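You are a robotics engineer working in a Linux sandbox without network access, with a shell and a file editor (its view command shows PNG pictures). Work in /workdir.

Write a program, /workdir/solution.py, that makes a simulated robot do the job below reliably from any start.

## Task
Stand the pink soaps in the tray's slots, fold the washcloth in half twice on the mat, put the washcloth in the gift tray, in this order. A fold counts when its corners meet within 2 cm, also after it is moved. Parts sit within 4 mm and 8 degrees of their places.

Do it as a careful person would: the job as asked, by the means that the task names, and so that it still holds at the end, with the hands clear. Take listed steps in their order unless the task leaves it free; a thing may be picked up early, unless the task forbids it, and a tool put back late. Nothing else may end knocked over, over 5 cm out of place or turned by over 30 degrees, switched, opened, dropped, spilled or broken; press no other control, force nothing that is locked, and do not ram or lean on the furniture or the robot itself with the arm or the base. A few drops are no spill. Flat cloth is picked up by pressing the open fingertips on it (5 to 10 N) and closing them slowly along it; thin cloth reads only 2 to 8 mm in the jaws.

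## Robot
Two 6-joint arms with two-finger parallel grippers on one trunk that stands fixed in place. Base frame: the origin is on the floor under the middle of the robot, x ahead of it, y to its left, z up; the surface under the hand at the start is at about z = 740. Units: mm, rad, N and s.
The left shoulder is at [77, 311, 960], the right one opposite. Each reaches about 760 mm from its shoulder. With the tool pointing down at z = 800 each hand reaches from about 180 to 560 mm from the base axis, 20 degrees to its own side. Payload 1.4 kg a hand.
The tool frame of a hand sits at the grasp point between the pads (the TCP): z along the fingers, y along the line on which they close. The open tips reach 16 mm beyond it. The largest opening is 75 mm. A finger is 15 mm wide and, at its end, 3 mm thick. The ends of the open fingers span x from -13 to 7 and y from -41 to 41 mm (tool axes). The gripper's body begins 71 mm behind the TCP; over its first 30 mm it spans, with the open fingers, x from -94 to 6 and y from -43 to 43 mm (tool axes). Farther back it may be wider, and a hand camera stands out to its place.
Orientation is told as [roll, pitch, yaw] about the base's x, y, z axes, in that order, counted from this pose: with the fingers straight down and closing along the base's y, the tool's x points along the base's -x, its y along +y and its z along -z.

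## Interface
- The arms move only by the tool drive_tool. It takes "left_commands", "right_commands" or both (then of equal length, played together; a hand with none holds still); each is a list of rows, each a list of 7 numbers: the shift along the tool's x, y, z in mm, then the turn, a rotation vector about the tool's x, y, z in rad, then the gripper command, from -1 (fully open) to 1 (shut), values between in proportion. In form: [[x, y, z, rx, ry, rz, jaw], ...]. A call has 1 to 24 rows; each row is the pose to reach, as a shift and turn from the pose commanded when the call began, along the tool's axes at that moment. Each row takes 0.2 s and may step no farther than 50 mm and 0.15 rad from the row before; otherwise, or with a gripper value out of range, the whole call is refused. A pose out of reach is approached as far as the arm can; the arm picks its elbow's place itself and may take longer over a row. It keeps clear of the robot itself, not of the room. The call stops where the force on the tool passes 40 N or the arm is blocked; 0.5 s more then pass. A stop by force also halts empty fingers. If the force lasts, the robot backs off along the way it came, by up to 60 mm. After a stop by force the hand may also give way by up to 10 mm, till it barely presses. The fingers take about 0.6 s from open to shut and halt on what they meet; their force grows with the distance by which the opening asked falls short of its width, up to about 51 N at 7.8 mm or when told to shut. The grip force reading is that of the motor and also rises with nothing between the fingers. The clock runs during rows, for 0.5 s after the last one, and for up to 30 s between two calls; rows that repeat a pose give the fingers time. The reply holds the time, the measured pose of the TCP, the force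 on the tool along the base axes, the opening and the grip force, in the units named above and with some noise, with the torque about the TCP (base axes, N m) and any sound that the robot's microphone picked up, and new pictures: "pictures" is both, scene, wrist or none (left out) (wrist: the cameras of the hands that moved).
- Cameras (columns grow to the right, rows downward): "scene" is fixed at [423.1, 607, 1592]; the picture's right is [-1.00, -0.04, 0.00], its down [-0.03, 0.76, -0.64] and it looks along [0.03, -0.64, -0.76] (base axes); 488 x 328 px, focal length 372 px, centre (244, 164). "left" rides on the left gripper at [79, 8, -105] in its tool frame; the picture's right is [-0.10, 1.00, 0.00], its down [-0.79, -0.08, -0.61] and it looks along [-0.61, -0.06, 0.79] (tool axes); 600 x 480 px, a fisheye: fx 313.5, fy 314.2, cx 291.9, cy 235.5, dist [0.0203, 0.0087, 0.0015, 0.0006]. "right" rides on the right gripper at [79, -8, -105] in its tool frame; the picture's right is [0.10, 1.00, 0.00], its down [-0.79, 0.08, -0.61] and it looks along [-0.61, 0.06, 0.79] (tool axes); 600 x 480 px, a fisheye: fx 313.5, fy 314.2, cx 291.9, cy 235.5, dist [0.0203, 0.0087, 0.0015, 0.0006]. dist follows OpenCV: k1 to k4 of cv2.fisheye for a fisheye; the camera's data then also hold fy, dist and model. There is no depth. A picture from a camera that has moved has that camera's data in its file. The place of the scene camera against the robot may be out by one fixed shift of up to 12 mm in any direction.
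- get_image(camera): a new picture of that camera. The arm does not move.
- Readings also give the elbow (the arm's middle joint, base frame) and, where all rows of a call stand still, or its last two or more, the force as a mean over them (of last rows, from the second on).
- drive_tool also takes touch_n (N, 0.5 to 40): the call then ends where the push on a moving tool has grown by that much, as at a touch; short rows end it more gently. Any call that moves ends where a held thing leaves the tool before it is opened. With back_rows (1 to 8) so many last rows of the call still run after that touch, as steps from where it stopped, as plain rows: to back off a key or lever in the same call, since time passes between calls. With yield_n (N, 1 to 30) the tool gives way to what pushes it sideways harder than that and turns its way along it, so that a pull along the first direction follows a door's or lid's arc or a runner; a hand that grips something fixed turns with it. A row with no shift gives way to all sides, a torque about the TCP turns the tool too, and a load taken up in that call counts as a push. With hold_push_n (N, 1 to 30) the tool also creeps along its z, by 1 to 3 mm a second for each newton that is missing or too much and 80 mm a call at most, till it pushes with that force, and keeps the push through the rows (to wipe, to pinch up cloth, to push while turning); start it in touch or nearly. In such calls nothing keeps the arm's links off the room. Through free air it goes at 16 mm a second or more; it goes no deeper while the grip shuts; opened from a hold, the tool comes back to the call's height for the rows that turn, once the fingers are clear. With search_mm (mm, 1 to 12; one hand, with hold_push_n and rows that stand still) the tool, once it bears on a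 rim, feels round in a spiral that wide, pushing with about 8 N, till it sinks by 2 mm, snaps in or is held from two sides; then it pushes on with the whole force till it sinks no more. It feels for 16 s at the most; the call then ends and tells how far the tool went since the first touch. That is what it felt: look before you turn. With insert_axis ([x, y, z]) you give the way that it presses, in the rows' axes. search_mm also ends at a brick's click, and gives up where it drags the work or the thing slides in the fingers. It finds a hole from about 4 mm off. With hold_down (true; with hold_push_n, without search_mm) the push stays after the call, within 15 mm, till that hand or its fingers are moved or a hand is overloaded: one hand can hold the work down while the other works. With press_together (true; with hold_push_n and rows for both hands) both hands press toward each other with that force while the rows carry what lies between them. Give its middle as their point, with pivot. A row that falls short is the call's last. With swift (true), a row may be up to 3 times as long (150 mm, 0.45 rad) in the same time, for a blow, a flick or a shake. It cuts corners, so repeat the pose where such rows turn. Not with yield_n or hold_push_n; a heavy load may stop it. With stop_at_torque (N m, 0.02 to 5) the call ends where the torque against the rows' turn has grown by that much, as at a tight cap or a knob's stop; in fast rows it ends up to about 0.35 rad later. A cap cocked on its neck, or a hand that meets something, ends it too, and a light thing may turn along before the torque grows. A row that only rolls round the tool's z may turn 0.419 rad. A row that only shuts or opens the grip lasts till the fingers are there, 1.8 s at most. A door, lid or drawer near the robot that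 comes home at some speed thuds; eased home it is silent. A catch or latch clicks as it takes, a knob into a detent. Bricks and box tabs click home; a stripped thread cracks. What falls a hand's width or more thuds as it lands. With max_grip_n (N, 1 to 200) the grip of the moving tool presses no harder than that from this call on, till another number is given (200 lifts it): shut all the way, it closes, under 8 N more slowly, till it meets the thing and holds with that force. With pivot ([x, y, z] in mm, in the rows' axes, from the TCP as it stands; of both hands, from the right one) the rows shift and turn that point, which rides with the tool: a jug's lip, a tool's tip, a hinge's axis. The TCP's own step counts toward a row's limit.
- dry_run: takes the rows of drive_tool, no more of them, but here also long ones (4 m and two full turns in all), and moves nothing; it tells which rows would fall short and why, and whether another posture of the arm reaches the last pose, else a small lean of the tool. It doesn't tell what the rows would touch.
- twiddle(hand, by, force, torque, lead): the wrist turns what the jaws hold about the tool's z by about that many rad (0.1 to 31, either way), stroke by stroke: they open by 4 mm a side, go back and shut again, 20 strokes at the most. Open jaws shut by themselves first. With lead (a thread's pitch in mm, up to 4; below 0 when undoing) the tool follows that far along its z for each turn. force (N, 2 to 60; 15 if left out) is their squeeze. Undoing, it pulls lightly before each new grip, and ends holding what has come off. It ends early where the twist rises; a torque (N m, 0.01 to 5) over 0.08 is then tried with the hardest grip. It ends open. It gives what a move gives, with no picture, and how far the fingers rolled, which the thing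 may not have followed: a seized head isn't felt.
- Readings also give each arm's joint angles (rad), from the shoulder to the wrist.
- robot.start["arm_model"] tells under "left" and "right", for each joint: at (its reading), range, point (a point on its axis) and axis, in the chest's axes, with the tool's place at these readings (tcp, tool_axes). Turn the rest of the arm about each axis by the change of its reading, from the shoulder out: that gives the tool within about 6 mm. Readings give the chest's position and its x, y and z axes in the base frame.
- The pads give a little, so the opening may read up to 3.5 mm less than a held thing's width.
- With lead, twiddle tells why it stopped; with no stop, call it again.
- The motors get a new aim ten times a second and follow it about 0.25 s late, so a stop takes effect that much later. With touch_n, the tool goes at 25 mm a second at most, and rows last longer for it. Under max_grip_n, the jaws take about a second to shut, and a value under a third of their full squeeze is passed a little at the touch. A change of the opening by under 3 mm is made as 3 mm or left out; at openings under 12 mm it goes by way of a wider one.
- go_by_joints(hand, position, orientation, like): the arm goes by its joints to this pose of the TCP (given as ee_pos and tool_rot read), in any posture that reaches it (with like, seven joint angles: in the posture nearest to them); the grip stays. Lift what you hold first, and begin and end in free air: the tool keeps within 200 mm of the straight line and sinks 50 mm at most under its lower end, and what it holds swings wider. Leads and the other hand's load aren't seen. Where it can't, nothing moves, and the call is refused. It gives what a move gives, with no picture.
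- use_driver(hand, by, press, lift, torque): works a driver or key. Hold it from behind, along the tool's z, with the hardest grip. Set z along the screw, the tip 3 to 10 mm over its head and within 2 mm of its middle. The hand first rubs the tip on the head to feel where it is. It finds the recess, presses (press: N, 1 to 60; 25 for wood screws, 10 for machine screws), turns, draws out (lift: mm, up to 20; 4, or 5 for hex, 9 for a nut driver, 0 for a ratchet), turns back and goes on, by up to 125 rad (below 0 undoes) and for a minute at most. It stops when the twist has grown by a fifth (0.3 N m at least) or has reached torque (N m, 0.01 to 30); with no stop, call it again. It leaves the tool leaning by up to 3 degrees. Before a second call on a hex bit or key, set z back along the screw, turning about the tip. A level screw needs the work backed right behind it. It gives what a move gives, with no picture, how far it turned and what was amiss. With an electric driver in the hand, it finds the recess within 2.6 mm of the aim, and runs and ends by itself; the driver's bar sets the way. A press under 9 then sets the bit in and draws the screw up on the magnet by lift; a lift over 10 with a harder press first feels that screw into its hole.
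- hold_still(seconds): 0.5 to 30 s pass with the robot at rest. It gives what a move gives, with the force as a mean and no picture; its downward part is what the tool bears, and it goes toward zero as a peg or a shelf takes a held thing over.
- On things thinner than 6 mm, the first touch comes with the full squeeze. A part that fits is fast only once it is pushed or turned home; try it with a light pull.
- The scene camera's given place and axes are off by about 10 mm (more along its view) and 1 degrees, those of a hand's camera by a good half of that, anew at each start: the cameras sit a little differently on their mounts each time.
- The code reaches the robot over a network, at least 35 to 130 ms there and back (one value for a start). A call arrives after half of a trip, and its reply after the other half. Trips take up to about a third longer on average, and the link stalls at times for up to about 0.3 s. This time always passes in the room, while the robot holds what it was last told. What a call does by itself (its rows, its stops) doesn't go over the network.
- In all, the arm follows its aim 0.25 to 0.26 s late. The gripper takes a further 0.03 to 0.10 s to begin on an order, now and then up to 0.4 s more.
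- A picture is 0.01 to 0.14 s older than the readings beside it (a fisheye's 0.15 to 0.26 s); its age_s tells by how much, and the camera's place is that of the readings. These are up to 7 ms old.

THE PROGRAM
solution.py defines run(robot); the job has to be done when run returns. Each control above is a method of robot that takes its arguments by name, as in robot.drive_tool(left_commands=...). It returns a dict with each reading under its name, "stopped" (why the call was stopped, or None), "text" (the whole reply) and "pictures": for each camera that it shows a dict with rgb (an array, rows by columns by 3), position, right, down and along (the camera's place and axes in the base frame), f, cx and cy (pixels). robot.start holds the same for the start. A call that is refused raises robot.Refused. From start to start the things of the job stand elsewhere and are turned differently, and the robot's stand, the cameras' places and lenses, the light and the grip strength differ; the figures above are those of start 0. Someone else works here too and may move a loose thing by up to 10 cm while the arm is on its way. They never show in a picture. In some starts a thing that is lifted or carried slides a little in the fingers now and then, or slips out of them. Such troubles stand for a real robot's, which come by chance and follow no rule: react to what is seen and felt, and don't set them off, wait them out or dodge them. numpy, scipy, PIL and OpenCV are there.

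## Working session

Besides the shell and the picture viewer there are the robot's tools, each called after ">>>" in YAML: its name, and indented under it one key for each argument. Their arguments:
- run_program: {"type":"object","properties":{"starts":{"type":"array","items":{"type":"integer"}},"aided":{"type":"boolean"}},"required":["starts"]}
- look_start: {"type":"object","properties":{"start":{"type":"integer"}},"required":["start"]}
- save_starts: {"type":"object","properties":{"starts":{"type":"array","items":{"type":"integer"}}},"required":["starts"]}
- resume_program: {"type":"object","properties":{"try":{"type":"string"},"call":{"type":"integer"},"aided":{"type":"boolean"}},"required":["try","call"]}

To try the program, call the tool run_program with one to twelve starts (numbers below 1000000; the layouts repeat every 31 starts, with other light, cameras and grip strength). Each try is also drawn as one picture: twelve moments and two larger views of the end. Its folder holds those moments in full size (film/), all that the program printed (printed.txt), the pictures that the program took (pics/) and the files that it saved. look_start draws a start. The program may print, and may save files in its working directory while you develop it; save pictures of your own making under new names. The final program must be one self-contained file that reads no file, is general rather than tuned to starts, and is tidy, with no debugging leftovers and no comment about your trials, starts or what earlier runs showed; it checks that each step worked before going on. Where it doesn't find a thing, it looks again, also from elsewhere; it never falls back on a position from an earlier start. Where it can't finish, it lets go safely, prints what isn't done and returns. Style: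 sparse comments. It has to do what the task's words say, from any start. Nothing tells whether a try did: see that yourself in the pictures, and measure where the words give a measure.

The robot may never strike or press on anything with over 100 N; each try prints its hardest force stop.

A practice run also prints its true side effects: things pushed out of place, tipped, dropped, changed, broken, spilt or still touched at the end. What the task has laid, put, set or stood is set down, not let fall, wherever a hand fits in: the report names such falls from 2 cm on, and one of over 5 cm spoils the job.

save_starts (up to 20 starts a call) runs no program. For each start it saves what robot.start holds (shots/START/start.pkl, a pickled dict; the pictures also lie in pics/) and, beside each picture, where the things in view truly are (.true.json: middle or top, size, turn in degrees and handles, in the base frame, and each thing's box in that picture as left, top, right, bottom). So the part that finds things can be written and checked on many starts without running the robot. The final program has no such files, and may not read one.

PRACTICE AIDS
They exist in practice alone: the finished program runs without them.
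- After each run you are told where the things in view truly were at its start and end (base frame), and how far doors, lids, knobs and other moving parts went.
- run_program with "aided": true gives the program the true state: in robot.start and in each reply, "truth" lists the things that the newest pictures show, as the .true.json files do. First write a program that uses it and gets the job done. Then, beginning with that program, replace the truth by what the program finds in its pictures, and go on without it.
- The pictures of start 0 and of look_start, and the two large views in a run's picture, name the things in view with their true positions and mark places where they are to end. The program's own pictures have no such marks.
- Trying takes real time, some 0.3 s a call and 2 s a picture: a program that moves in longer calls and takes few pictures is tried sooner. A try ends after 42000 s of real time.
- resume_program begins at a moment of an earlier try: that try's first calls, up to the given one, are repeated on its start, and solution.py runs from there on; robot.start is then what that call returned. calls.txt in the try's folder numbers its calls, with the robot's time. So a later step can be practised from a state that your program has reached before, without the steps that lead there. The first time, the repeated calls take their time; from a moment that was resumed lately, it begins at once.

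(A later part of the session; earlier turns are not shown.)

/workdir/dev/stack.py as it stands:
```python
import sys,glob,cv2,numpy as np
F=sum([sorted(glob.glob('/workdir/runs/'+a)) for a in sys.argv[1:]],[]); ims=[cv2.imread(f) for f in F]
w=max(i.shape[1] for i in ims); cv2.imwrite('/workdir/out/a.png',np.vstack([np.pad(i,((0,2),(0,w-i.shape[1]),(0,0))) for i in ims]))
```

```bash
cd /workdir && cat src/c_robot.py
```

```text
# ---------------------------------------------------------------- the arms

JOINT_LAG = np.array([3.7, 12.0, 5.5, 4.0, 4.5, 5.5]) * 1e-3
JOINT_STIFFNESS = np.array([80, 80, 80, 15, 10, 10]) * 1e3
OPEN_TIPS = np.array([[5.7, -39.0, 13.5], [5.7, 39.0, 13.5]])
FINGERTIP = np.array([0.0, 0.0, FINGER_REACH])
# An arm's errors: shift and turn of its base, joint offsets, shift and turn of its camera, play of its first joint.
ERROR_SIGMAS = np.r_[12, 6, 4, [0.012] * 3, 0.01, 0.02, 0.02, 0.05, 0.015, 0.04, [6] * 3, [0.009] * 3, 0.003]
# A finger's section at its tip and at its root: z, its ends in x, its thickness.
FINGER_SECTIONS = np.array([[FINGER_REACH, -8, 7, 3], [-68, -70, 7, 16]])
HAND_BALLS = np.array([[x, y, -82, 16] for x in (-82, -44, -6) for y in (-38, 0, 38)]
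                      + [[-44, 0, -118, 36], [-44, 0, -160, 36]]
                      + [[x, 0, -122, 10] for x in (15, 35, 55)] + [[88, 0, -118, 22]], float)
MOUNTING_PLATE = Box((np.array([45.0, 0.0, 860.0]), np.eye(3)), [136, 400, 40])
LINE_OF_SIGHT = unit([-0.33, 0.0, 0.94])
NO_LOAD = np.zeros((0, 3))


def pose_of(vector):
    return vector[:3], rot(vector[3:6])


def finger_points(opening, bulk=1.0):
    """Points along the edges of the two fingers."""
    z, back, front, thick = np.linspace(*FINGER_SECTIONS, 8).T * [[1], [1], [1], [bulk]]
    return np.array([np.c_[np.concatenate([back, front] * 2), sign * (opening / 2 + np.r_[0 * z, 0 * z, thick, thick]), np.tile(z, 4)]
                     for sign in (-1, 1)])


class Arm:
    """One arm. Joint angles are as the motors read them, poses are where the hand truly is.

    The joints are soft, so the command (aim) leads the wanted angles (goal) by what friction holds
    back (way), by a learnt correction (trim) and by what it takes to press on something (push).
    """

    def __init__(self, name, start):
        self.name, self.side = name, SIDE[name]
        self.errors = np.zeros(len(ERROR_SIGMAS))
        self.way = np.zeros(6)
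        self.white = self.hidden = self.tips = None
        self.load = NO_LOAD
        self.mounts = []
        self.read(start)
        self.restart()
        self.jaw = self.width

    def read(self, reply):
        q = np.delete(reply[self.name + "_joint angles"], 2)
        roll, pitch, yaw = reply[self.name + "_tool_rot"]
        (p, R), points, axes = chain(self.side, q)
        miss = np.r_[reply[self.name + "_ee_pos"] - p, rotvec(rot_z(yaw) @ rot_y(pitch) @ rot_x(roll) @ TOOL_DOWN @ R.T)]
        weight = np.repeat([1 / 0.1, 1 / 0.0015], 3)
        J = np.vstack([np.cross(axes, p - points).T, axes.T]) * weight[:, None]
        self.q = q + np.linalg.solve(J.T @ J + np.eye(6) / 0.0008 ** 2, J.T @ (miss * weight))
        self.width = reply[self.name + "_width"]
        self.force = np.array(reply.get(self.name + "_mean force", reply[self.name + "_force"]), float)

    def restart(self):
        """After a stop the robot's command is where the hand has got to."""
        self.goal, self.aim = self.q, chain(self.side, self.q)[0]
        self.trim, self.push, self.checks = np.zeros(6), np.zeros(3), 0

    def check_aim(self):
        """In free air the readings tell where the command must be."""
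        told = chain(self.side, self.q + JOINT_LAG * self.way)[0]
        self.checks = self.checks + 1 if norm(told[0] - self.aim[0]) < 20 else 0
        self.aim = blend(self.aim, told, max(1 / (self.checks + 1), 0.15))

    def base_error(self):
        shift, turn = pose_of(self.errors)
        return arm_base(self.side) + shift - turn @ arm_base(self.side), turn

    def offsets(self, way):
        return self.errors[6:12] + np.r_[self.errors[18] * way, np.zeros(5)]

    def pose_at(self, q, way=0.0):
        return compose(self.base_error(), chain(self.side, q + self.offsets(way))[0])

    @property
    def pose(self):
        return self.pose_at(self.q, self.way[0])

    @property
    def target(self):
        return self.pose_at(self.goal, self.way[0])

    @property
    def tip(self):
        return to_world(self.pose, FINGERTIP)

    def joints(self, pose, way=0.0):
        return solve_joints(self.side, compose(inverse(self.base_error()), pose)) - self.offsets(way)

    def margin(self, pose):
        """How far the joints are from their ends; nothing where the hand would come near its own shoulder."""
        gaps = norm(carried(pose, HAND_BALLS[:, :3]) - arm_base(self.side) - 20 * UP) - HAND_BALLS[:, 3]
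        return np.where(gaps.min(-1) > 65, joint_margin(self.joints(pose)), 0)

    def body(self, q, opening=None, load=None):
        """Balls that cover the arm, the hand, its camera and its load: centres and radii."""
        tool, joints, axes = chain(self.side, q + self.offsets(0))
        ends = np.moveaxis(joints, -2, 0)
        links = [a + t * (b - a) for a, b, n in zip(ends[1:], ends[2:], (3, 6, 2)) for t in np.linspace(0, 1, n + 1)[1:]]
        links.append(ends[4] + 52 * self.side * axes[..., 4, :])
        fingers = finger_points(self.width if opening is None else opening).reshape(-1, 3)
        hand = np.vstack([HAND_BALLS[:, :3], fingers, self.load if load is None else load])
        centres = np.concatenate([np.stack(links, -2), carried(tool, hand)], -2)
        radii = np.r_[[45] * 3, [38] * 9, HAND_BALLS[:, 3], np.zeros(len(hand) - len(HAND_BALLS))]
        return to_world(self.base_error(), centres), radii

    def mount(self):
        shifts, turns = zip(*self.mounts)
        return np.mean(shifts, axis=0), rot(np.mean([rotvec(R @ turns[0].T) for R in turns], axis=0)) @ turns[0]

    def eye(self):
        """The camera's pose in the tool's frame."""
        return compose(self.mount(), pose_of(self.errors[12:18]))

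    def camera_pose(self, given, q, way):
        on_tool = compose(inverse(chain(self.side, q)[0]), given)
        return compose(self.pose_at(q, way), compose(on_tool, pose_of(self.errors[12:18])))

    def error_twists(self, camera, q, way, about):
        """How a point that rides with the camera moves with each of the arm's errors."""
        _, points, axes = chain(self.side, q + self.offsets(way))
        joints = [twist(a, p, about) for a, p in zip(axes, points)]
        base = frame_twists((arm_base(self.side), np.eye(3)), about)
        return np.array(base + joints + frame_twists(camera, about) + [way * joints[0]]).T

    def lead_to(self, q, jaw, push):
        """The command that leads on to these joint angles: a pose and an opening."""
        self.way = np.clip(self.way + (q - self.goal) / 0.0015, -1, 1)
        self.goal, self.jaw, self.push = q, jaw, push
        tool, points, axes = chain(self.side, q)
        torque = np.cross(axes, to_world(tool, FINGERTIP) - points) @ push
        self.aim = chain(self.side, q + JOINT_LAG * self.way + self.trim + torque / JOINT_STIFFNESS)[0]
        return self.aim, jaw


def in_sight(rays, R):
    """Whether the camera of a hand that is turned by R shows what lies along these rays, past the open fingers."""
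    across, aside, _ = np.moveaxis(unit(rays) @ R, -1, 0)
    return (across < 0.03) & (np.abs(aside) < 0.62) & (across > np.where(np.abs(aside) > 0.42, -0.6, -0.47))


def drive_row(origin, pose, opening):
    p, R = compose(inverse(origin), pose)
    return [*p, *rotvec(R), float(np.clip(1 - 2 * opening / FULL_OPENING, -1, 1))]


def rows_needed(a, b):
    return int(max(norm(b[0] - a[0]) / 48, norm(rotvec(b[1] @ a[1].T)) / 0.125)) + 1


def pace(paths, step):
    """Resample joint paths of equal length into rows of at most step mm that ease in and out."""
    effort = 1e-6
    for arm, path in paths.items():
        p, R = chain(arm.side, path)[0]
        turn = np.maximum(np.linalg.norm(np.diff(R, axis=0), axis=(1, 2)) / np.sqrt(2), np.abs(np.diff(path, axis=0)).max(1))
        effort = np.maximum(effort, np.maximum(norm(np.diff(p, axis=0)) / step, turn / min(0.11, 0.006 * step)))
    done = np.r_[0, np.cumsum(effort)]
    speeds = np.ones(int(np.ceil(done[-1] + (1.0 if done[-1] > 0.5 else 0))))
    speeds[[0, -1]] = 0.5
    marks = np.cumsum(speeds) / speeds.sum() * done[-1]
    return {arm: np.array([np.interp(marks, done, joint) for joint in path.T]).T for arm, path in paths.items()}


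class Rig:
    """The robot's two arms and three cameras, and what they have to keep clear of."""

    def __init__(self, robot):
        self.robot = robot
        self.left, self.right = self.arms = [Arm(name, robot.start) for name in SIDE]
        self.mat, self.looks = None, 0
        self.scene_pose = given_pose(self.picture("scene"))
        self.scene_white = None
        self.rests = {self.left: self.rest_joints(self.left, (0.45, 1.35)), self.right: self.rest_joints(self.right, (-0.1,))}
        for arm in self.arms:
            arm.mounts.append(compose(inverse(chain(arm.side, arm.q)[0]), given_pose(self.picture(arm.name))))

    def other(self, arm):
        return self.left if arm is self.right else self.right

    def room(self, body, things=(), floor=MAT_Z):
        """How far a body keeps from the walls, the robot's plate, a level floor and some things."""
        centres, radii = body
        gaps = [centres[..., 2] - floor] + [thing.gap(centres) for thing in (MOUNTING_PLATE, *things)]
        if self.mat is not None:
            local = to_local(self.mat, centres)
            gaps += [local[..., 1] - BENCH_RIGHT, BENCH_BACK - local[..., 0]]
        return (np.min(gaps, axis=0) - radii).min(-1)

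    def gap(self, joints):
        """The room between the two arms at these joint angles; an arm that isn't named stays where it is."""
        (a, first), (b, second) = (arm.body(joints.get(arm, arm.q)) for arm in self.arms)
        some = (first > 0) | (np.arange(len(first)) % 8 == 3), (second > 0) | (np.arange(len(second)) % 8 == 3)
        apart = norm(a[..., some[0], None, :] - b[..., None, some[1], :])
        return (apart - np.maximum(first[some[0], None], 8) - np.maximum(second[some[1]], 8)).min((-1, -2))

    def call(self, control, **arguments):
        reply = getattr(self.robot, control)(**arguments)
        _T['n'] += 1; _T['t'] = reply.get('time_s', _T['t']); _T['truth'] = reply.get('truth') or _T.get('truth')  #dev
        if reply['stopped'] or 'reach' in reply['text'] or 'sound' in reply['text'] or 'heard' in reply['text']: note('  !', [l for l in reply['text'].split('\n') if not l.startswith(('left_', 'right_', 'chest', 'time', 'left joints', 'right joints'))])  #dev
        if "left_ee_pos" in reply:
            for arm in self.arms:
                arm.read(reply)
        return reply

    def play(self, paths, jaws=None, pushes=None, **options):
        """Play rows of joint angles. Openings and pushes are given for each row, or reached evenly. False if cut short."""
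        count = len(next(iter(paths.values())))
        stops = {}
        for arm, path in paths.items():
            jaw, push = (jaws or {}).get(arm, arm.jaw), np.asarray((pushes or {}).get(arm, arm.push), float)
            stops[arm] = [(arm.aim, arm.jaw), *map(arm.lead_to, path, jaw if np.ndim(jaw) else np.linspace(arm.jaw, jaw, count + 1)[1:],
                                                   push if push.ndim > 1 else np.linspace(arm.push, push, count + 1)[1:])]
        splits = np.max([[rows_needed(a[0], b[0]) for a, b in zip(own, own[1:])] for own in stops.values()], axis=0)
        stops = {arm: own[:1] + [(blend(a[0], b[0], (k + 1) / n), b[1]) for a, b, n in zip(own, own[1:], splits) for k in range(n)]
                 for arm, own in stops.items()}
        for part in np.array_split(np.arange(splits.sum()), np.ceil(splits.sum() / 24)):
            commands = {arm.name + "_commands": [drive_row(own[part[0]][0], *own[i + 1]) for i in part] for arm, own in stops.items()}
            reply = self.call("drive_tool", **commands, **options)
            if reply["stopped"] or "out of reach" in reply["text"]:
                for arm in paths:
                    arm.restart()
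                return False
        return True

    def stay(self, arms, rows, jaws=None, pushes=None, **options):
        return self.play({arm: [arm.goal] * rows for arm in arms}, jaws, pushes, **options)

    def path_through(self, arm, poses):
        """Joint angles along straight lines from the hand's target through some poses."""
        stops = [arm.target] + list(poses)
        dense = [blend(a, b, t) for a, b in zip(stops, stops[1:]) for t in np.linspace(0, 1, 9)[1:]]
        path, way = [arm.goal], arm.way[0]
        for pose in dense:
            way = np.clip(way + (arm.joints(pose, way)[0] - path[-1][0]) / 0.006, -1, 1)
            path.append(arm.joints(pose, way))
        if joint_margin(np.array(path)).min() < -0.12 or norm(arm.pose_at(path[-1])[0] - stops[-1][0]) > 20:
            raise Surprise("a place is out of the %s arm's reach" % arm.name)

    def follow(self, routes, step=25.0, jaws=None, pushes=None, **options):
        """Move the hands in straight lines through lists of poses of equal length."""
        return self.play(pace({arm: self.path_through(arm, poses) for arm, poses in routes.items()}, step), jaws, pushes, **options)

    def settle(self, goals, tolerance=1.5, tries=3):
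        """Come down onto poses, again and again from the same side, till the readings agree with them sideways."""
        for attempt in range(tries):
            paths = {}
            for arm, pose in goals.items():
                if attempt == 0 or self.miss(arm, pose) > tolerance:
                    q = arm.joints(pose, 1.0)
                    lift = arm.joints(shifted(pose, 14 * UP), 1.0) - q
                    back = np.where(lift > 0, 1, -1) * np.maximum(np.abs(lift), 0.014) * [0, 1, 1, 1, 1, 1] - [0.008, 0, 0, 0, 0, 0]
                    if attempt:
                        arm.trim = np.clip(arm.trim + (q - arm.q) * (1.0 if attempt == 1 else 0.6), -0.04, 0.04)
                    start = pace({arm: np.array([arm.goal, q + back])}, 25.0)[arm]
                    paths[arm] = list(start) + [q + back * t for t in (1.0, 0.6, 0.25, 0.0)]
            if not paths:
                break
            count = max(map(len, paths.values()))
            self.play({arm: path[:1] * (count - len(path)) + path for arm, path in paths.items()})
            note('   settle', *[(np.r_[arm.pose[0] - pose[0], np.degrees(rotvec(arm.pose[1] @ pose[1].T))]) for arm, pose in goals.items()])  #dev

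    def miss(self, arm, pose):
        return max(norm((arm.pose[0] - pose[0])[:2]), 60 * norm(rotvec(arm.pose[1] @ pose[1].T)))

    def swing(self, goals, jaws=None, floor=800.0):
        """Travel by the joints, bending the way till it clears the walls, the other arm and all that is lower than floor."""
        t = np.linspace(0, 1, 25)[:, None]
        paths = {arm: arm.goal + t * (q - arm.goal) for arm, q in goals.items()}
        bends = np.random.default_rng(0).normal(size=(400, 6)) * np.linspace(0, 0.55, 400)[:, None]
        for arm, straight in paths.items():
            best = -np.inf
            for bend in bends:
                path = straight + np.sin(np.pi * t) * bend
                if joint_margin(path).min() >= min(0.0, joint_margin(straight).min()):
                    rooms = np.array([self.room(arm.body(path), floor=floor), self.gap({**paths, arm: path})])
                    wanted = np.minimum(np.minimum(rooms[:, :1] + 120 * t.T, rooms[:, -1:] + 120 * (1 - t.T)), 35)
                    if (rooms - wanted).min() > best:
                        best, chosen = (rooms - wanted).min(), path
                    if best > -3:
                        break
            if best < -3: note('  swing shortfall', arm.name, best)  #dev
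            if best < -25:
                raise Trouble("the %s arm has no free way" % arm.name)
            paths[arm] = chosen
            arm.trim = np.zeros(6)
        if not self.play(pace(paths, 36.0), jaws, {arm: np.zeros(3) for arm in goals}):
            return False
        for arm in goals:
            arm.check_aim()
        return True

    def rest_joints(self, arm, yaws):
        """Joint angles for waiting at one of some bearings: the first at which the scene camera sees past the arm."""
        rests = [solve_joints(arm.side, (arm_base(arm.side) + rot_z(yaw) @ [215, 0, 50], hand_turn(yaw, 0.15))) for yaw in yaws]
        aside = [(norm(to_local(self.scene_pose, centres)[:, :2]) - radii).min() for centres, radii in map(arm.body, rests)]
        return rests[np.minimum(aside, 40).argmax()]

    def waiting(self, arm):
        """A box round an arm at its rest, with the room that the robot keeps between its arms."""
        centres, radii = arm.body(self.rests[arm], FULL_OPENING, NO_LOAD)
        axes = rot_z(-arm.side * self.rests[arm][0])
        low, high = (centres @ axes - radii[:, None]).min(0), (centres @ axes + radii[:, None]).max(0)
        return Box((axes @ (low + high) / 2, axes), (high - low) / 2 + 28)

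    def park(self, *arms):
        goals = {arm: self.rests[arm] for arm in arms if np.abs(arm.q - self.rests[arm]).max() > 0.1}
        if goals:
            self.swing(goals)

    def nearer_arm(self, place):
        """The arm to look at a place with; the other one makes way."""
        arm = min(self.arms, key=lambda arm: norm(place[:2] - arm_base(arm.side)[:2]) - 60 * (arm is self.right))
        self.park(self.other(arm))
        return arm

    def draw_back(self):
        """Open and lift the hands that are down on the bench."""
        for arm in self.arms:
            if arm.tip[2] < MAT_Z + 45:
                self.stay([arm], 3, {arm: max(arm.width, 30)}, {arm: np.zeros(3)})
                self.play(pace({arm: np.array([arm.q, arm.joints(shifted(arm.pose, 70 * UP))])}, 18))

    def picture(self, camera):
        return self.call("get_image", camera=camera)["pictures"][camera]

    def view(self, arm):
        picture = self.picture(arm.name)
        pose = arm.camera_pose(given_pose(picture), arm.q, arm.way[0])
        view = View(picture, pose, arm.white, self.hidden_by_fingers(arm, picture))
        view.source = (picture, pose, arm.white, self.hidden_by_fingers(arm, picture))  #dev
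        return view

    def look(self, arm, target, distance, count, radius=0.0):
        """Views from above of all within a radius of a point, at about that distance and from places well apart."""
        random = np.random.default_rng(self.looks)
        self.looks += 1
        yaw, lean, roll, reach, x, y = random.uniform([-np.pi, -0.4, -0.4, 0.8, -0.6, -0.6], [np.pi, 1.2, 0.4, 1.25, 0.6, 0.6], (6000, 6)).T
        R = hand_turn(yaw, lean) @ rot_x(roll)
        eye = target + radius * np.c_[x, y, 0 * x] - R @ LINE_OF_SIGHT * distance * reach[:, None]
        poses = eye - R @ arm.eye()[0], R
        q, fine = arm.joints(poses), arm.margin(poses) > 0.1
        fine[fine] = (self.room(arm.body(q[fine], FULL_OPENING), floor=800) > 30) & (self.gap({arm: q[fine]}) > 40)
        ring = np.arange(12) * np.pi / 6
        rays = target + radius * np.c_[np.cos(ring), np.sin(ring), 0 * ring] - eye[fine, None]
        shown = in_sight(rays, R[fine])
        worth = shown * -unit(rays)[..., 2] * np.minimum(distance / norm(rays), 1) ** 0.5
        q, eye, seen, views = q[fine], eye[fine], np.zeros(len(ring)), []
        for _ in range(count if fine.any() else 0):
            apart = np.min([norm(eye - view.pose[0]) / distance for view in views] + [np.full(len(q), 0.6)], axis=0)
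            need = 0.35 ** seen
            best = np.argmax(3 * worth @ need / need.sum() + (1 if radius else 2) * apart - 0.12 * norm(q - arm.q))
            self.swing({arm: q[best]}, {} if len(arm.load) else {arm: FULL_OPENING})
            seen += shown[best]
            views.append(self.view(arm))
        return views

    def look_from(self, arm, target, side, points, floor=785.0):
        """A close view of a target and some points about it, as nearly from a given side as the arm allows."""
        random = np.random.default_rng(self.looks)
        self.looks += 1
        yaw, lean, roll, distance, x, y = random.uniform([-np.pi, -0.9, -0.7, 150, -0.16, -0.35], [np.pi, 1.2, 0.7, 280, 0.25, 0.35], (80000, 6)).T
        R = hand_turn(yaw, lean) @ rot_x(roll)
        back = -turned(R, unit(LINE_OF_SIGHT + np.c_[x, y, 0 * x]))
        eye = target + back * distance[:, None]
        costs = np.where(in_sight(points - eye[:, None], R).all(-1), norm(back - side) + distance / 700, np.inf)
        some = np.argsort(costs)[:4000]
        poses = eye[some] - R[some] @ arm.eye()[0], R[some]
        q, fine = arm.joints(poses), (arm.margin(poses) > 0.08) & np.isfinite(costs[some])
        fine[fine] = (self.room(arm.body(q[fine], FULL_OPENING), floor=floor) > 25) & (self.gap({arm: q[fine]}) > 40)
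        if not fine.any():
            raise Surprise("the %s hand can't get a close view" % arm.name)
        self.swing({arm: q[fine][np.argmin(costs[some][fine] + 0.04 * norm(q[fine] - arm.q))]}, {arm: FULL_OPENING}, floor)
        return self.view(arm)

    def hidden_by_fingers(self, arm, picture):
        if arm.hidden is None:
            return None
        hidden = arm.hidden.astype(np.uint8)
        lens = View(picture, arm.eye(), arm.white)
        if arm.width < FULL_OPENING - 3:
            hidden[:int(lens.project([0, 0, -68])[1]) - 25] = 0
            cv2.fillConvexPoly(hidden, cv2.convexHull(cv2.findNonZero(hidden)), 1)
        for points in filter(len, [*finger_points(max(arm.width, 0), 1.8), arm.load]):
            cv2.fillConvexPoly(hidden, cv2.convexHull(np.int32(lens.project(points))), 1)
        return cv2.dilate(hidden, disc(3)) > 0

    def scene_view(self):
        picture = self.picture("scene")
        view = View(picture, self.scene_pose, self.scene_white, self.hidden_by_arms(View(picture, self.scene_pose, 0)))
        view.source = (picture, self.scene_pose, self.scene_white, view.open < 0.5)  #dev
        return view

    def hidden_by_arms(self, view):
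        hidden = np.zeros(view.grey.shape, np.uint8)
        for arm in self.arms:
            for centre, radius in zip(*arm.body(arm.q)):
                depth = to_local(view.pose, centre)[2]
                if depth > 100:
                    cv2.circle(hidden, tuple(map(int, view.project(centre))), int((radius + 14) * view.focal[0] / depth), 1, -1)
        return hidden > 0


# ---------------------------------------------------------------- calibration

class Survey:
    """Finds the arms' and cameras' errors, and the mat, from how the mat looks at various poses of the hands."""

    def __init__(self, rig):
        self.rig = rig
        self.sights, self.misfits = [], []
        self.mat = self.first_mat = None

    def run(self):
        rig = self.rig
        rig.stay(rig.arms, 2, {arm: FULL_OPENING for arm in rig.arms})
        rig.park(*rig.arms)
        rig.mat = self.mat = self.first_mat = self.locate_mat()
        for arm in rig.arms:
            self.tour(arm)
            rig.park(arm)
        self.align_scene()
        rig.mat = self.mat

    def locate_mat(self):
        rig = self.rig
        fit = find_mat(rig.scene_view())
        for arm, yaw in itertools.product(rig.arms, (0.6, 0.0)):
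            if fit is None:
                turn = -arm.side * yaw
                rig.swing({arm: solve_joints(arm.side, (arm_base(arm.side) + rot_z(turn) @ [300, 0, 70], hand_turn(turn, 0.15)))})
                fit = find_mat(rig.view(arm))
                rig.park(arm)
        if fit is None:
            raise Trouble("the mat was not found")
        return at_height(fit.pose[0], MAT_Z), rot_z(heading(fit.pose[1][:, 0]))

    def outlooks(self, arm, count):
        """Joint angles, as unlike as possible, at which the camera has the mat in sight; in the order of a short tour."""
        random = np.random.default_rng(count)
        options = []
        for _ in range(2500):
            yaw, lean, roll, height = random.uniform([-2, -0.35, -0.45, 885], [2, 0.75, 0.45, 1010])
            R = hand_turn(yaw - 0.6 * arm.side, lean) @ rot_x(roll)
            aim = R @ LINE_OF_SIGHT
            eye = self.mat[0] + [*random.uniform(-50, 50, 2), 0] - aim * (height + (R @ arm.eye()[0])[2] - MAT_Z) / -aim[2]
            pose = eye - R @ arm.eye()[0], R
            q = arm.joints(pose)
            if joint_margin(q) > 0.12 and aim[2] < -0.6 and eye[2] > 900 and pose[0][0] > 240 and abs(q[5]) < 1.5 and q[0] > -0.3 and q[2] > 0.8:
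                if self.rig.room(arm.body(q), floor=800) > 45 and self.rig.gap({arm: q}) > 50:
                    options.append(q)
        if len(options) < count:
            raise Trouble("the %s hand can't get a view of the mat" % arm.name)
        options = np.array(options)
        chosen = [options[norm(options - np.median(options, axis=0)).argmin()]]
        while len(chosen) < count:
            chosen.append(options[norm((options[:, None] - chosen) * [1.5, 1, 1, 1, 1.5, 0.6]).min(1).argmax()])
        order, left = [chosen[0]], chosen[1:]
        while left:
            order.append(left.pop(int(np.argmin([np.abs(q - order[-1]).max() for q in left]))))
        return order

    def tour(self, arm):
        """Look at the mat from more and more places, till enough of the sights agree."""
        rig, shots = self.rig, []
        for count in (9, 6, 5):
            for q in self.outlooks(arm, count):
                rig.swing({arm: q}, floor=830)
                picture = rig.picture(arm.name)
                shots.append((picture, arm.q, arm.way[0]))
                arm.mounts.append(compose(inverse(chain(arm.side, arm.q)[0]), given_pose(picture)))
            keep('tour_' + arm.name, shots[-count:])  #dev
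            self.digest(arm, shots)
            if sum(sight[0] is arm and misfit < 10 for sight, misfit in zip(self.sights, self.misfits)) >= 7:
                return
        raise Trouble("the %s hand's camera doesn't show the mat well enough" % arm.name)

    def digest(self, arm, shots):
        views = [View(picture, given_pose(picture)) for picture, _, _ in shots]
        arm.white = np.median([view.white for view in views], axis=0)
        arm.tips, gripper = fingertips([view.grey / view.level for view in views])
        arm.hidden = cv2.dilate(gripper.astype(np.uint8), disc(2)) > 0
        arm.lens = views[0]
        for reaches in (None, (12, 8, 5, 3, 3)):
            self.sights = [sight for sight in self.sights if sight[0] is not arm]
            for picture, q, way in shots:
                view = View(picture, arm.camera_pose(given_pose(picture), q, way), arm.white, arm.hidden)
                fit = find_mat(view) if reaches is None else Fit([view], mat_model, self.mat, [8, 8, 8, 0.03, 0.03, 0.03], reaches)
                if fit is not None and fit.support >= 70 and norm(fit.pose[0] - self.mat[0]) < 90:
                    self.sights.append((arm, given_pose(picture), q, way, compose(inverse(view.pose), fit.pose), fit.information))
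            self.solve()
        note(arm.name, 'errors', arm.errors[:3], np.degrees(arm.errors[3:12]), arm.errors[12:15], np.degrees(arm.errors[15:]), 'misfits', np.array(self.misfits), 'mat', self.mat[0], np.degrees(heading(self.mat[1][:, 0])))  #dev

    def solve(self):
        arms, size = self.rig.arms, len(ERROR_SIGMAS)
        prior = np.r_[ERROR_SIGMAS, ERROR_SIGMAS, 30, 30, 0.05] ** -2
        for iteration in range(10):
            drift = np.r_[arms[0].errors, arms[1].errors, (self.mat[0] - self.first_mat[0])[:2], rotvec(self.mat[1] @ self.first_mat[1].T)[2]]
            H, b = np.diag(prior), prior * drift
            self.misfits = []
            for arm, given, q, way, relative, information in self.sights:
                camera = arm.camera_pose(given, q, way)
                centre, R = compose(camera, relative)
                miss = np.r_[centre - self.mat[0], rotvec(R @ self.mat[1].T)]
                miss[5] = wrap(miss[5], np.pi / 2)
                shake = np.array(frame_twists(camera, centre)).T * np.repeat([0.35, 0.0008], 3)
                W = np.linalg.inv(shake @ shake.T + 0.4 ** 2 * np.linalg.inv(information + np.diag(np.repeat([1e-4, 1.0], 3))))
                self.misfits.append(np.sqrt(miss @ W @ miss))
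                W = W / (1 + miss @ W @ miss / (16 + 1e4 * 0.2 ** iteration))
                J = np.zeros((6, len(prior)))
                J[:, arms.index(arm) * size + np.arange(size)] = arm.error_twists(camera, q, way, centre)
                J[[0, 1, 5], [-3, -2, -1]] = -1
                H, b = H + J.T @ W @ J, b + J.T @ W @ miss
            for index, arm in enumerate(arms):
                if arm.tips is not None:
                    miss = self.tip_miss(arm, np.zeros(6))
                    J = np.zeros((4, len(prior)))
                    J[:, index * size + np.arange(12, 18)] = np.array([self.tip_miss(arm, 1e-4 * e) - miss for e in np.eye(6)]).T / 1e-4
                    weight = 0.3 / (1 + miss @ miss / (25 + 1e4 * 0.2 ** iteration))
                    H, b = H + weight * J.T @ J, b + weight * J.T @ miss
            step = -np.linalg.solve(H, b)
            for index, arm in enumerate(arms):
                arm.errors = arm.errors + step[index * size:(index + 1) * size]
            self.mat = self.mat[0] + [*step[-3:-1], 0], rot_z(step[-1]) @ self.mat[1]

    def tip_miss(self, arm, change):
        arm.lens.pose = compose(arm.mount(), pose_of(arm.errors[12:18] + change))
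        return (arm.lens.project(OPEN_TIPS) - arm.tips).ravel()

    def align_scene(self):
        view = self.rig.scene_view()
        fit = find_mat(view)
        self.rig.scene_white = view.white
        if fit is not None and norm(fit.pose[0] - self.mat[0]) < 90:
            self.rig.scene_pose = compose(self.mat, compose(inverse(fit.pose), view.pose))
```

```bash
cd /workdir && cat exp/e37.py exp/e38.py dev/x.sh dev/t70.py; ls runs | tail -8; ls runs/073_start36 | head -80
```

```text
# resume before the stow; side views of the stack afterwards
import re as _re
def before_stow(robot):
    rig,w=resumed(robot); S=int(_re.search(r'start(\d+)',os.getcwd()).group(1))
    import glob
    f=sorted(glob.glob('/workdir/runs/06[25]_start%d/log.txt'%S))[-1]
    l=[l for l in open(f) if '] QUARTER' in l][-1]
    w.frame=np.array(l.split('QUARTER [')[1].split(']')[0].split(),float); w.folds=2
    outline=w.look(w.frame[:2],105,MAT_Z+9); w.frame,off=outline.folded_frame(w.frame,QUARTER,range(2))
    return rig,w,outline,S
def side_views(w,frame,tag,dirs=((-1.1,-0.1),(-0.8,-0.8),(0,-1.1))):
    rig=w.rig; ims=[]; z=w.floor+8
    for u,v in dirs:
        place=spots(frame,[-65,-45],z); d=spots(frame,[u,v],1)-at_height(frame,0)
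        try: view=rig.look_from(rig.right,place,unit(d),spots(frame,[[-75,-85],[-75,-10],[-40,-80]],z))
        except Surprise: continue
        e=view.pose[0]; keep_views('side',[view],frame,z,true_corners(rig,False))
        fwd=unit(place-e); right=unit(np.cross(fwd,UP)); down=np.cross(fwd,right)
        a,b=np.meshgrid(np.arange(-55,55,0.25),np.arange(-35,35,0.25))
        im=np.ascontiguousarray(view.look_up(bgr(view),place+a[...,None]*right+b[...,None]*down))
        for c in true_corners(rig,False):
            p=e+(c-e)*((place-e)@fwd)/((c-e)@fwd)-place; cv2.circle(im,(int((p@right+55)*4),int((p@down+35)*4)),2,(0,0,255),-1)
        cv2.putText(im,tag+' %.1f %.1f'%tuple((in_frame(frame,e[:2])-[-65,-45])/(e[2]-z)),(2,14),0,0.5,(0,0,0),1); ims.append(im)
    if ims: snap('side_'+tag,np.hstack(ims))
def film_lead(w,routes,ims):
    rig=w.rig; (arm,rows),=routes.items()
    def pic(tag):
        im=rig.picture(arm.name)['rgb'][:,:,::-1][70:330,140:460]
        im=np.ascontiguousarray(np.clip(im*(200/np.percentile(im,90)),0,255).astype(np.uint8)); cv2.putText(im,tag,(3,14),0,0.5,(0,0,255),1); ims.append(im)
    pic('shut'); rig.stay([arm],1,pushes={arm:np.zeros(3)})
    for k in range(len(rows)-1):
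        rig.follow({arm:zip(*fingers_at(in_between(rows[k:k+2],3)[1:]))},20)
        if k>=2:
            pic('h%.0f'%(arm.tip[2]-w.bed_z())); note('  at',in_frame(_T['frame'],arm.tip[:2]).round(),round(arm.tip[2]-MAT_Z),cloth_truth(rig))
    return pic
def transfer(w,quarter,outline,grip,take,lead,tag,beds=None,z=None,film=True):
    rig=w.rig; arm=rig.right
    if beds is None: (beds,askew),z=w.beds(quarter[3]),w.bed_z()
    else: askew=np.arange(len(beds))*0.3
    task=lambda bed: Task(arm,grip,placed(quarter,take),placed(bed,lead,z))
    plan=best_plan(rig,beds,task(beds).cost()+askew,lambda bed:[task(bed)],w.things())
    if plan is None: note('NO PLAN',tag); return None
    _T['frame']=quarter; note('VARIANT',tag); note('STOW',cloth_truth(rig))
    routes=plan[2]; w.shut(grip,routes,w.press(grip,routes,outline)); _T['frame']=plan[1]; ims=[]
    if film: pic=film_lead(w,routes,ims)
    else: w.lead(routes)
    global STACK_GRIP
    STACK_GRIP=grip; w.let_go(grip,routes); w.frame,w.floor=plan[1],z
    if film:
        pic('end'); ims+=[0*ims[0]]*(-len(ims)%4); snap('film_'+tag,np.vstack([np.hstack(ims[i:i+4]) for i in range(0,len(ims),4)]))
    note('IN TRAY',cloth_truth(rig))
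    return plan[1]
class Level(Grip):
    def postures(self,stops):
        rows=Grip.postures(self,stops).copy(); rows[...,5]*=np.clip((MAT_Z+150-rows[...,2])/100,0,1); return rows
def variant(w,outline,tag,phi,k=1,G=None,**kw):
    G=G or Level(58,8,0.22,4,8,release=50); u=direction(phi)
    take=[(*((y+k)*u),h,phi) for y,h in ((29,0),(22,50),(-15,165))]
    lead=[(*((y+k)*u),h,phi) for y,h in ((-65,170),(-55,125),(-28,85),(12,48),(36,22),(36,8))]
    return transfer(w,w.frame,outline,G,take,lead,tag,**kw)
def open_end(w,outline,tag,way,x=-28,y0=-12,G=None,**kw):
    G=G or Grip(75,9,0.2,4,8,release=75); P=-np.pi/2
    take=[(x,y0+y,h,P) for y,h in ((0,0),(6,50),(26,175))]
    return transfer(w,w.frame,outline,G,take,[(x+3,y,h,P) for y,h in way],tag,**kw)
def closed(w,outline,tag,phi,k=0,side=0,G=None,way=((-150,165),(-148,120),(-95,105),(-45,80),(0,52),(34,26),(34,8)),**kw):
    G=G or Level(58,8,0.22,4,8,release=50); u=direction(phi); v=np.array([-1,1])*u[::-1]*side
    take=[(*((y+k)*u+v),h,phi) for y,h in ((29,0),(22,50),(-15,165))]
    lead=[(*((y+k)*u+v),h,phi) for y,h in way]
    return transfer(w,w.frame,outline,G,take,lead,tag,**kw)
# resume before the stow; side views of the stack afterwards
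import re as _re
def before_stow(robot):
    rig,w=resumed(robot); S=int(_re.search(r'start(\d+)',os.getcwd()).group(1))
    import glob
    f=sorted(glob.glob('/workdir/runs/06[25]_start%d/log.txt'%S))[-1]
    l=[l for l in open(f) if '] QUARTER' in l][-1]
    w.frame=np.array(l.split('QUARTER [')[1].split(']')[0].split(),float); w.folds=2
    outline=w.look(w.frame[:2],105,MAT_Z+9); w.frame,off=outline.folded_frame(w.frame,QUARTER,range(2))
    return rig,w,outline,S
def side_views(w,frame,tag,dirs=((-1.1,-0.1),(-0.8,-0.8),(0,-1.1))):
    rig=w.rig; ims=[]; z=w.floor+8
    for u,v in dirs:
        place=spots(frame,[-65,-45],z); d=spots(frame,[u,v],1)-at_height(frame,0)
        try: view=rig.look_from(rig.right,place,unit(d),spots(frame,[[-75,-85],[-75,-10],[-40,-80]],z))
        except Surprise: continue
        e=view.pose[0]; keep_views('side',[view],frame,z,true_corners(rig,False))
        fwd=unit(place-e); right=unit(np.cross(fwd,UP)); down=np.cross(fwd,right)
        a,b=np.meshgrid(np.arange(-55,55,0.25),np.arange(-35,35,0.25))
        im=np.ascontiguousarray(view.look_up(bgr(view),place+a[...,None]*right+b[...,None]*down))
        for c in true_corners(rig,False):
            p=e+(c-e)*((place-e)@fwd)/((c-e)@fwd)-place; cv2.circle(im,(int((p@right+55)*4),int((p@down+35)*4)),2,(0,0,255),-1)
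        cv2.putText(im,tag+' %.1f %.1f'%tuple((in_frame(frame,e[:2])-[-65,-45])/(e[2]-z)),(2,14),0,0.5,(0,0,0),1); ims.append(im)
    if ims: snap('side_'+tag,np.hstack(ims))
def film_lead(w,routes,ims):
    rig=w.rig; (arm,rows),=routes.items()
    def pic(tag):
        im=rig.picture(arm.name)['rgb'][:,:,::-1][70:330,140:460]
        im=np.ascontiguousarray(np.clip(im*(200/np.percentile(im,90)),0,255).astype(np.uint8)); cv2.putText(im,tag,(3,14),0,0.5,(0,0,255),1); ims.append(im)
    pic('shut'); rig.stay([arm],1,pushes={arm:np.zeros(3)})
    for k in range(len(rows)-1):
        rig.follow({arm:zip(*fingers_at(in_between(rows[k:k+2],3)[1:]))},20)
        if k>=2:
            pic('h%.0f'%(arm.tip[2]-w.bed_z())); note('  at',in_frame(_T['frame'],arm.tip[:2]).round(),round(arm.tip[2]-MAT_Z),cloth_truth(rig))
    return pic
def transfer(w,quarter,outline,grip,take,lead,tag,beds=None,z=None,film=True):
    rig=w.rig; arm=rig.right
    if beds is None: (beds,askew),z=w.beds(quarter[3]),w.bed_z()
    else: askew=np.arange(len(beds))*0.3
    task=lambda bed: Task(arm,grip,placed(quarter,take),placed(bed,lead,z))
    plan=best_plan(rig,beds,task(beds).cost()+askew,lambda bed:[task(bed)],w.things())
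    if plan is None: note('NO PLAN',tag); return None
    _T['frame']=quarter; note('VARIANT',tag); note('STOW',cloth_truth(rig))
    routes=plan[2]; w.shut(grip,routes,w.press(grip,routes,outline)); _T['frame']=plan[1]; ims=[]
    if film: pic=film_lead(w,routes,ims)
    else: w.lead(routes)
    global STACK_GRIP
    STACK_GRIP=grip; w.let_go(grip,routes); w.frame,w.floor=plan[1],z
    if film:
        pic('end'); ims+=[0*ims[0]]*(-len(ims)%4); snap('film_'+tag,np.vstack([np.hstack(ims[i:i+4]) for i in range(0,len(ims),4)]))
    note('IN TRAY',cloth_truth(rig))
    return plan[1]
class Level(Grip):
    def postures(self,stops):
        rows=Grip.postures(self,stops).copy(); rows[...,5]*=np.clip((MAT_Z+150-rows[...,2])/100,0,1); return rows
def variant(w,outline,tag,phi,k=1,G=None,**kw):
    G=G or Level(58,8,0.22,4,8,release=50); u=direction(phi)
    take=[(*((y+k)*u),h,phi) for y,h in ((29,0),(22,50),(-15,165))]
    lead=[(*((y+k)*u),h,phi) for y,h in ((-65,170),(-55,125),(-28,85),(12,48),(36,22),(36,8))]
    return transfer(w,w.frame,outline,G,take,lead,tag,**kw)
def open_end(w,outline,tag,way,x=-28,y0=-12,G=None,**kw):
    G=G or Grip(75,9,0.2,4,8,release=75); P=-np.pi/2
    take=[(x,y0+y,h,P) for y,h in ((0,0),(6,50),(26,175))]
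    return transfer(w,w.frame,outline,G,take,[(x+3,y,h,P) for y,h in way],tag,**kw)
def closed(w,outline,tag,phi,k=0,side=0,G=None,way=((-150,165),(-148,120),(-95,105),(-45,80),(0,52),(34,26),(34,8)),**kw):
    G=G or Level(58,8,0.22,4,8,release=50); u=direction(phi); v=np.array([-1,1])*u[::-1]*side
    take=[(*((y+k)*u+v),h,phi) for y,h in ((29,0),(22,50),(-15,165))]
    lead=[(*((y+k)*u+v),h,phi) for y,h in way]
    return transfer(w,w.frame,outline,G,take,lead,tag,**kw)
_T['no redo']=True
def handle(self,grip,routes,outline):
    rig=self.rig; self.shut(grip,routes,self.press(grip,routes,outline))
    if grip is not STACK_GRIP:
        self.lead(routes); self.let_go(grip,routes); return
    (arm,rows),=routes.items(); ims=[]; hand=self.frame[3]
    def pic(tag):
        im=rig.picture(arm.name)['rgb'][:,:,::-1][70:330,140:460]
        im=np.ascontiguousarray(np.clip(im*(200/np.percentile(im,90)),0,255).astype(np.uint8)); cv2.putText(im,tag,(3,14),0,0.5,(0,0,255),1); ims.append(im)
    def at(row):
        out=grip.outward(row); _T['frame']=np.r_[row[:2]-34*direction(out),out-hand*np.pi/2,hand]; note('  at',round(arm.tip[2]-MAT_Z),cloth_truth(rig))
    pic('shut'); rig.stay([arm],1,pushes={arm:np.zeros(3)})
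    marks=[0,2,4,6,8,9,10,12]
    for a,b in zip(marks,marks[1:]):
        rig.follow({arm:zip(*fingers_at(in_between(rows[a:b+1],3)[1:]))},20); at(rows[b])
        if b!=10: pic('h%.0f'%(arm.tip[2]-MAT_Z))
    self.let_go(grip,routes); pic('end'); at(rows[-1])
    snap('film_',np.vstack([np.hstack(ims[i:i+4]) for i in range(0,len(ims),4)]))
    self.floor=self.bed_z(); side_views(self,_T['frame'],'tray',((-1.1,-0.1),(0,-1.1)))
Washcloth.handle=handle
cd /workdir; awk '/VARIANT|NO PLAN/{f=1} f' runs/$1_*/log.txt | grep -v settle | cut -c1-150; python3 dev/stack.py "$1_*/*film_*.jpg" "$1_*/*side*.jpg"
# all transfers: lengthwise places of T_r,T2,T1 relative to B before and after (by corner identity)
import glob,re,sys,numpy as np
def cs(l): return np.array([list(map(int,c)) for c in re.findall(r'\((-?\d+),(-?\d+),(-?\d+)\)',l.split(' C ')[1])])
for f in sorted(sum([glob.glob('/workdir/runs/%s*/log.txt'%p) for p in sys.argv[1:]],[])):
    v=''; A=None; out=[]
    for l in open(f):
        if '] VARIANT' in l: v=l.split('VARIANT')[1].strip()
        if '] STOW C' in l: A=cs(l); o=np.argsort(A[:,2]); sl=''
        if A is not None and '] shut (' in l and 'array' in l: sl=l.split('shut (')[1].split(',')[0]
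        if '] IN TRAY' in l and A is not None and ' C (' in l:
            B=cs(l); a,b=A[o,:2]-A[o[0],:2],B[o,:2]-B[o[0],:2]; sp=lambda c:np.linalg.norm(c-c[:,None],axis=2).max()
            out.append('%s[%s] %d>%d y%s x%s'%(v,sl,sp(a),sp(b),','.join(map(str,(b-a)[1:,1])),','.join(map(str,(b-a)[1:,0])))); A=None
    if out: print(f.split('/')[-2].replace('_start','_'),' | '.join(out))
069_start43
070_start43
071_start43
072_start60
073_start31
073_start36
073_start38
073_start51
calls.txt
d032_outline.jpg
d034_outline.jpg
d036_outline.jpg
d038_outline.jpg
d048_outline.jpg
d051_film_.jpg
d054_side_tray.jpg
d057_outline.jpg
film
film.png
k001_tour_left.pkl
k002_tour_right.pkl
k003_tray.pkl
k004_stock.pkl
k005_hover.pkl
k006_closed.pkl
k007_over.pkl
k008_rise.pkl
k009_hover.pkl
k010_closed.pkl
k011_over.pkl
k012_hover.pkl
k013_closed.pkl
k014_over.pkl
k015_rise.pkl
k016_hover.pkl
k017_closed.pkl
k018_over.pkl
k019_hover.pkl
k020_closed.pkl
k021_over.pkl
k022_rise.pkl
k023_hover.pkl
k024_closed.pkl
k025_over.pkl
k026_hover.pkl
k027_closed.pkl
k028_over.pkl
k029_rise.pkl
k030_tray.pkl
k031_cloth.pkl
k033_cloth.pkl
k035_cloth.pkl
k037_cloth.pkl
k039_corner.pkl
k040_corner.pkl
k041_corner.pkl
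k042_corner.pkl
k043_corner.pkl
k044_corner.pkl
k045_corner.pkl
k046_corner.pkl
k047_cloth.pkl
k049_corner.pkl
k050_tray.pkl
k052_side.pkl
k053_side.pkl
k055_tray.pkl
k056_cloth.pkl
k058_corner.pkl
k059_corner.pkl
log.txt
pics
printed.txt
solution.py
```

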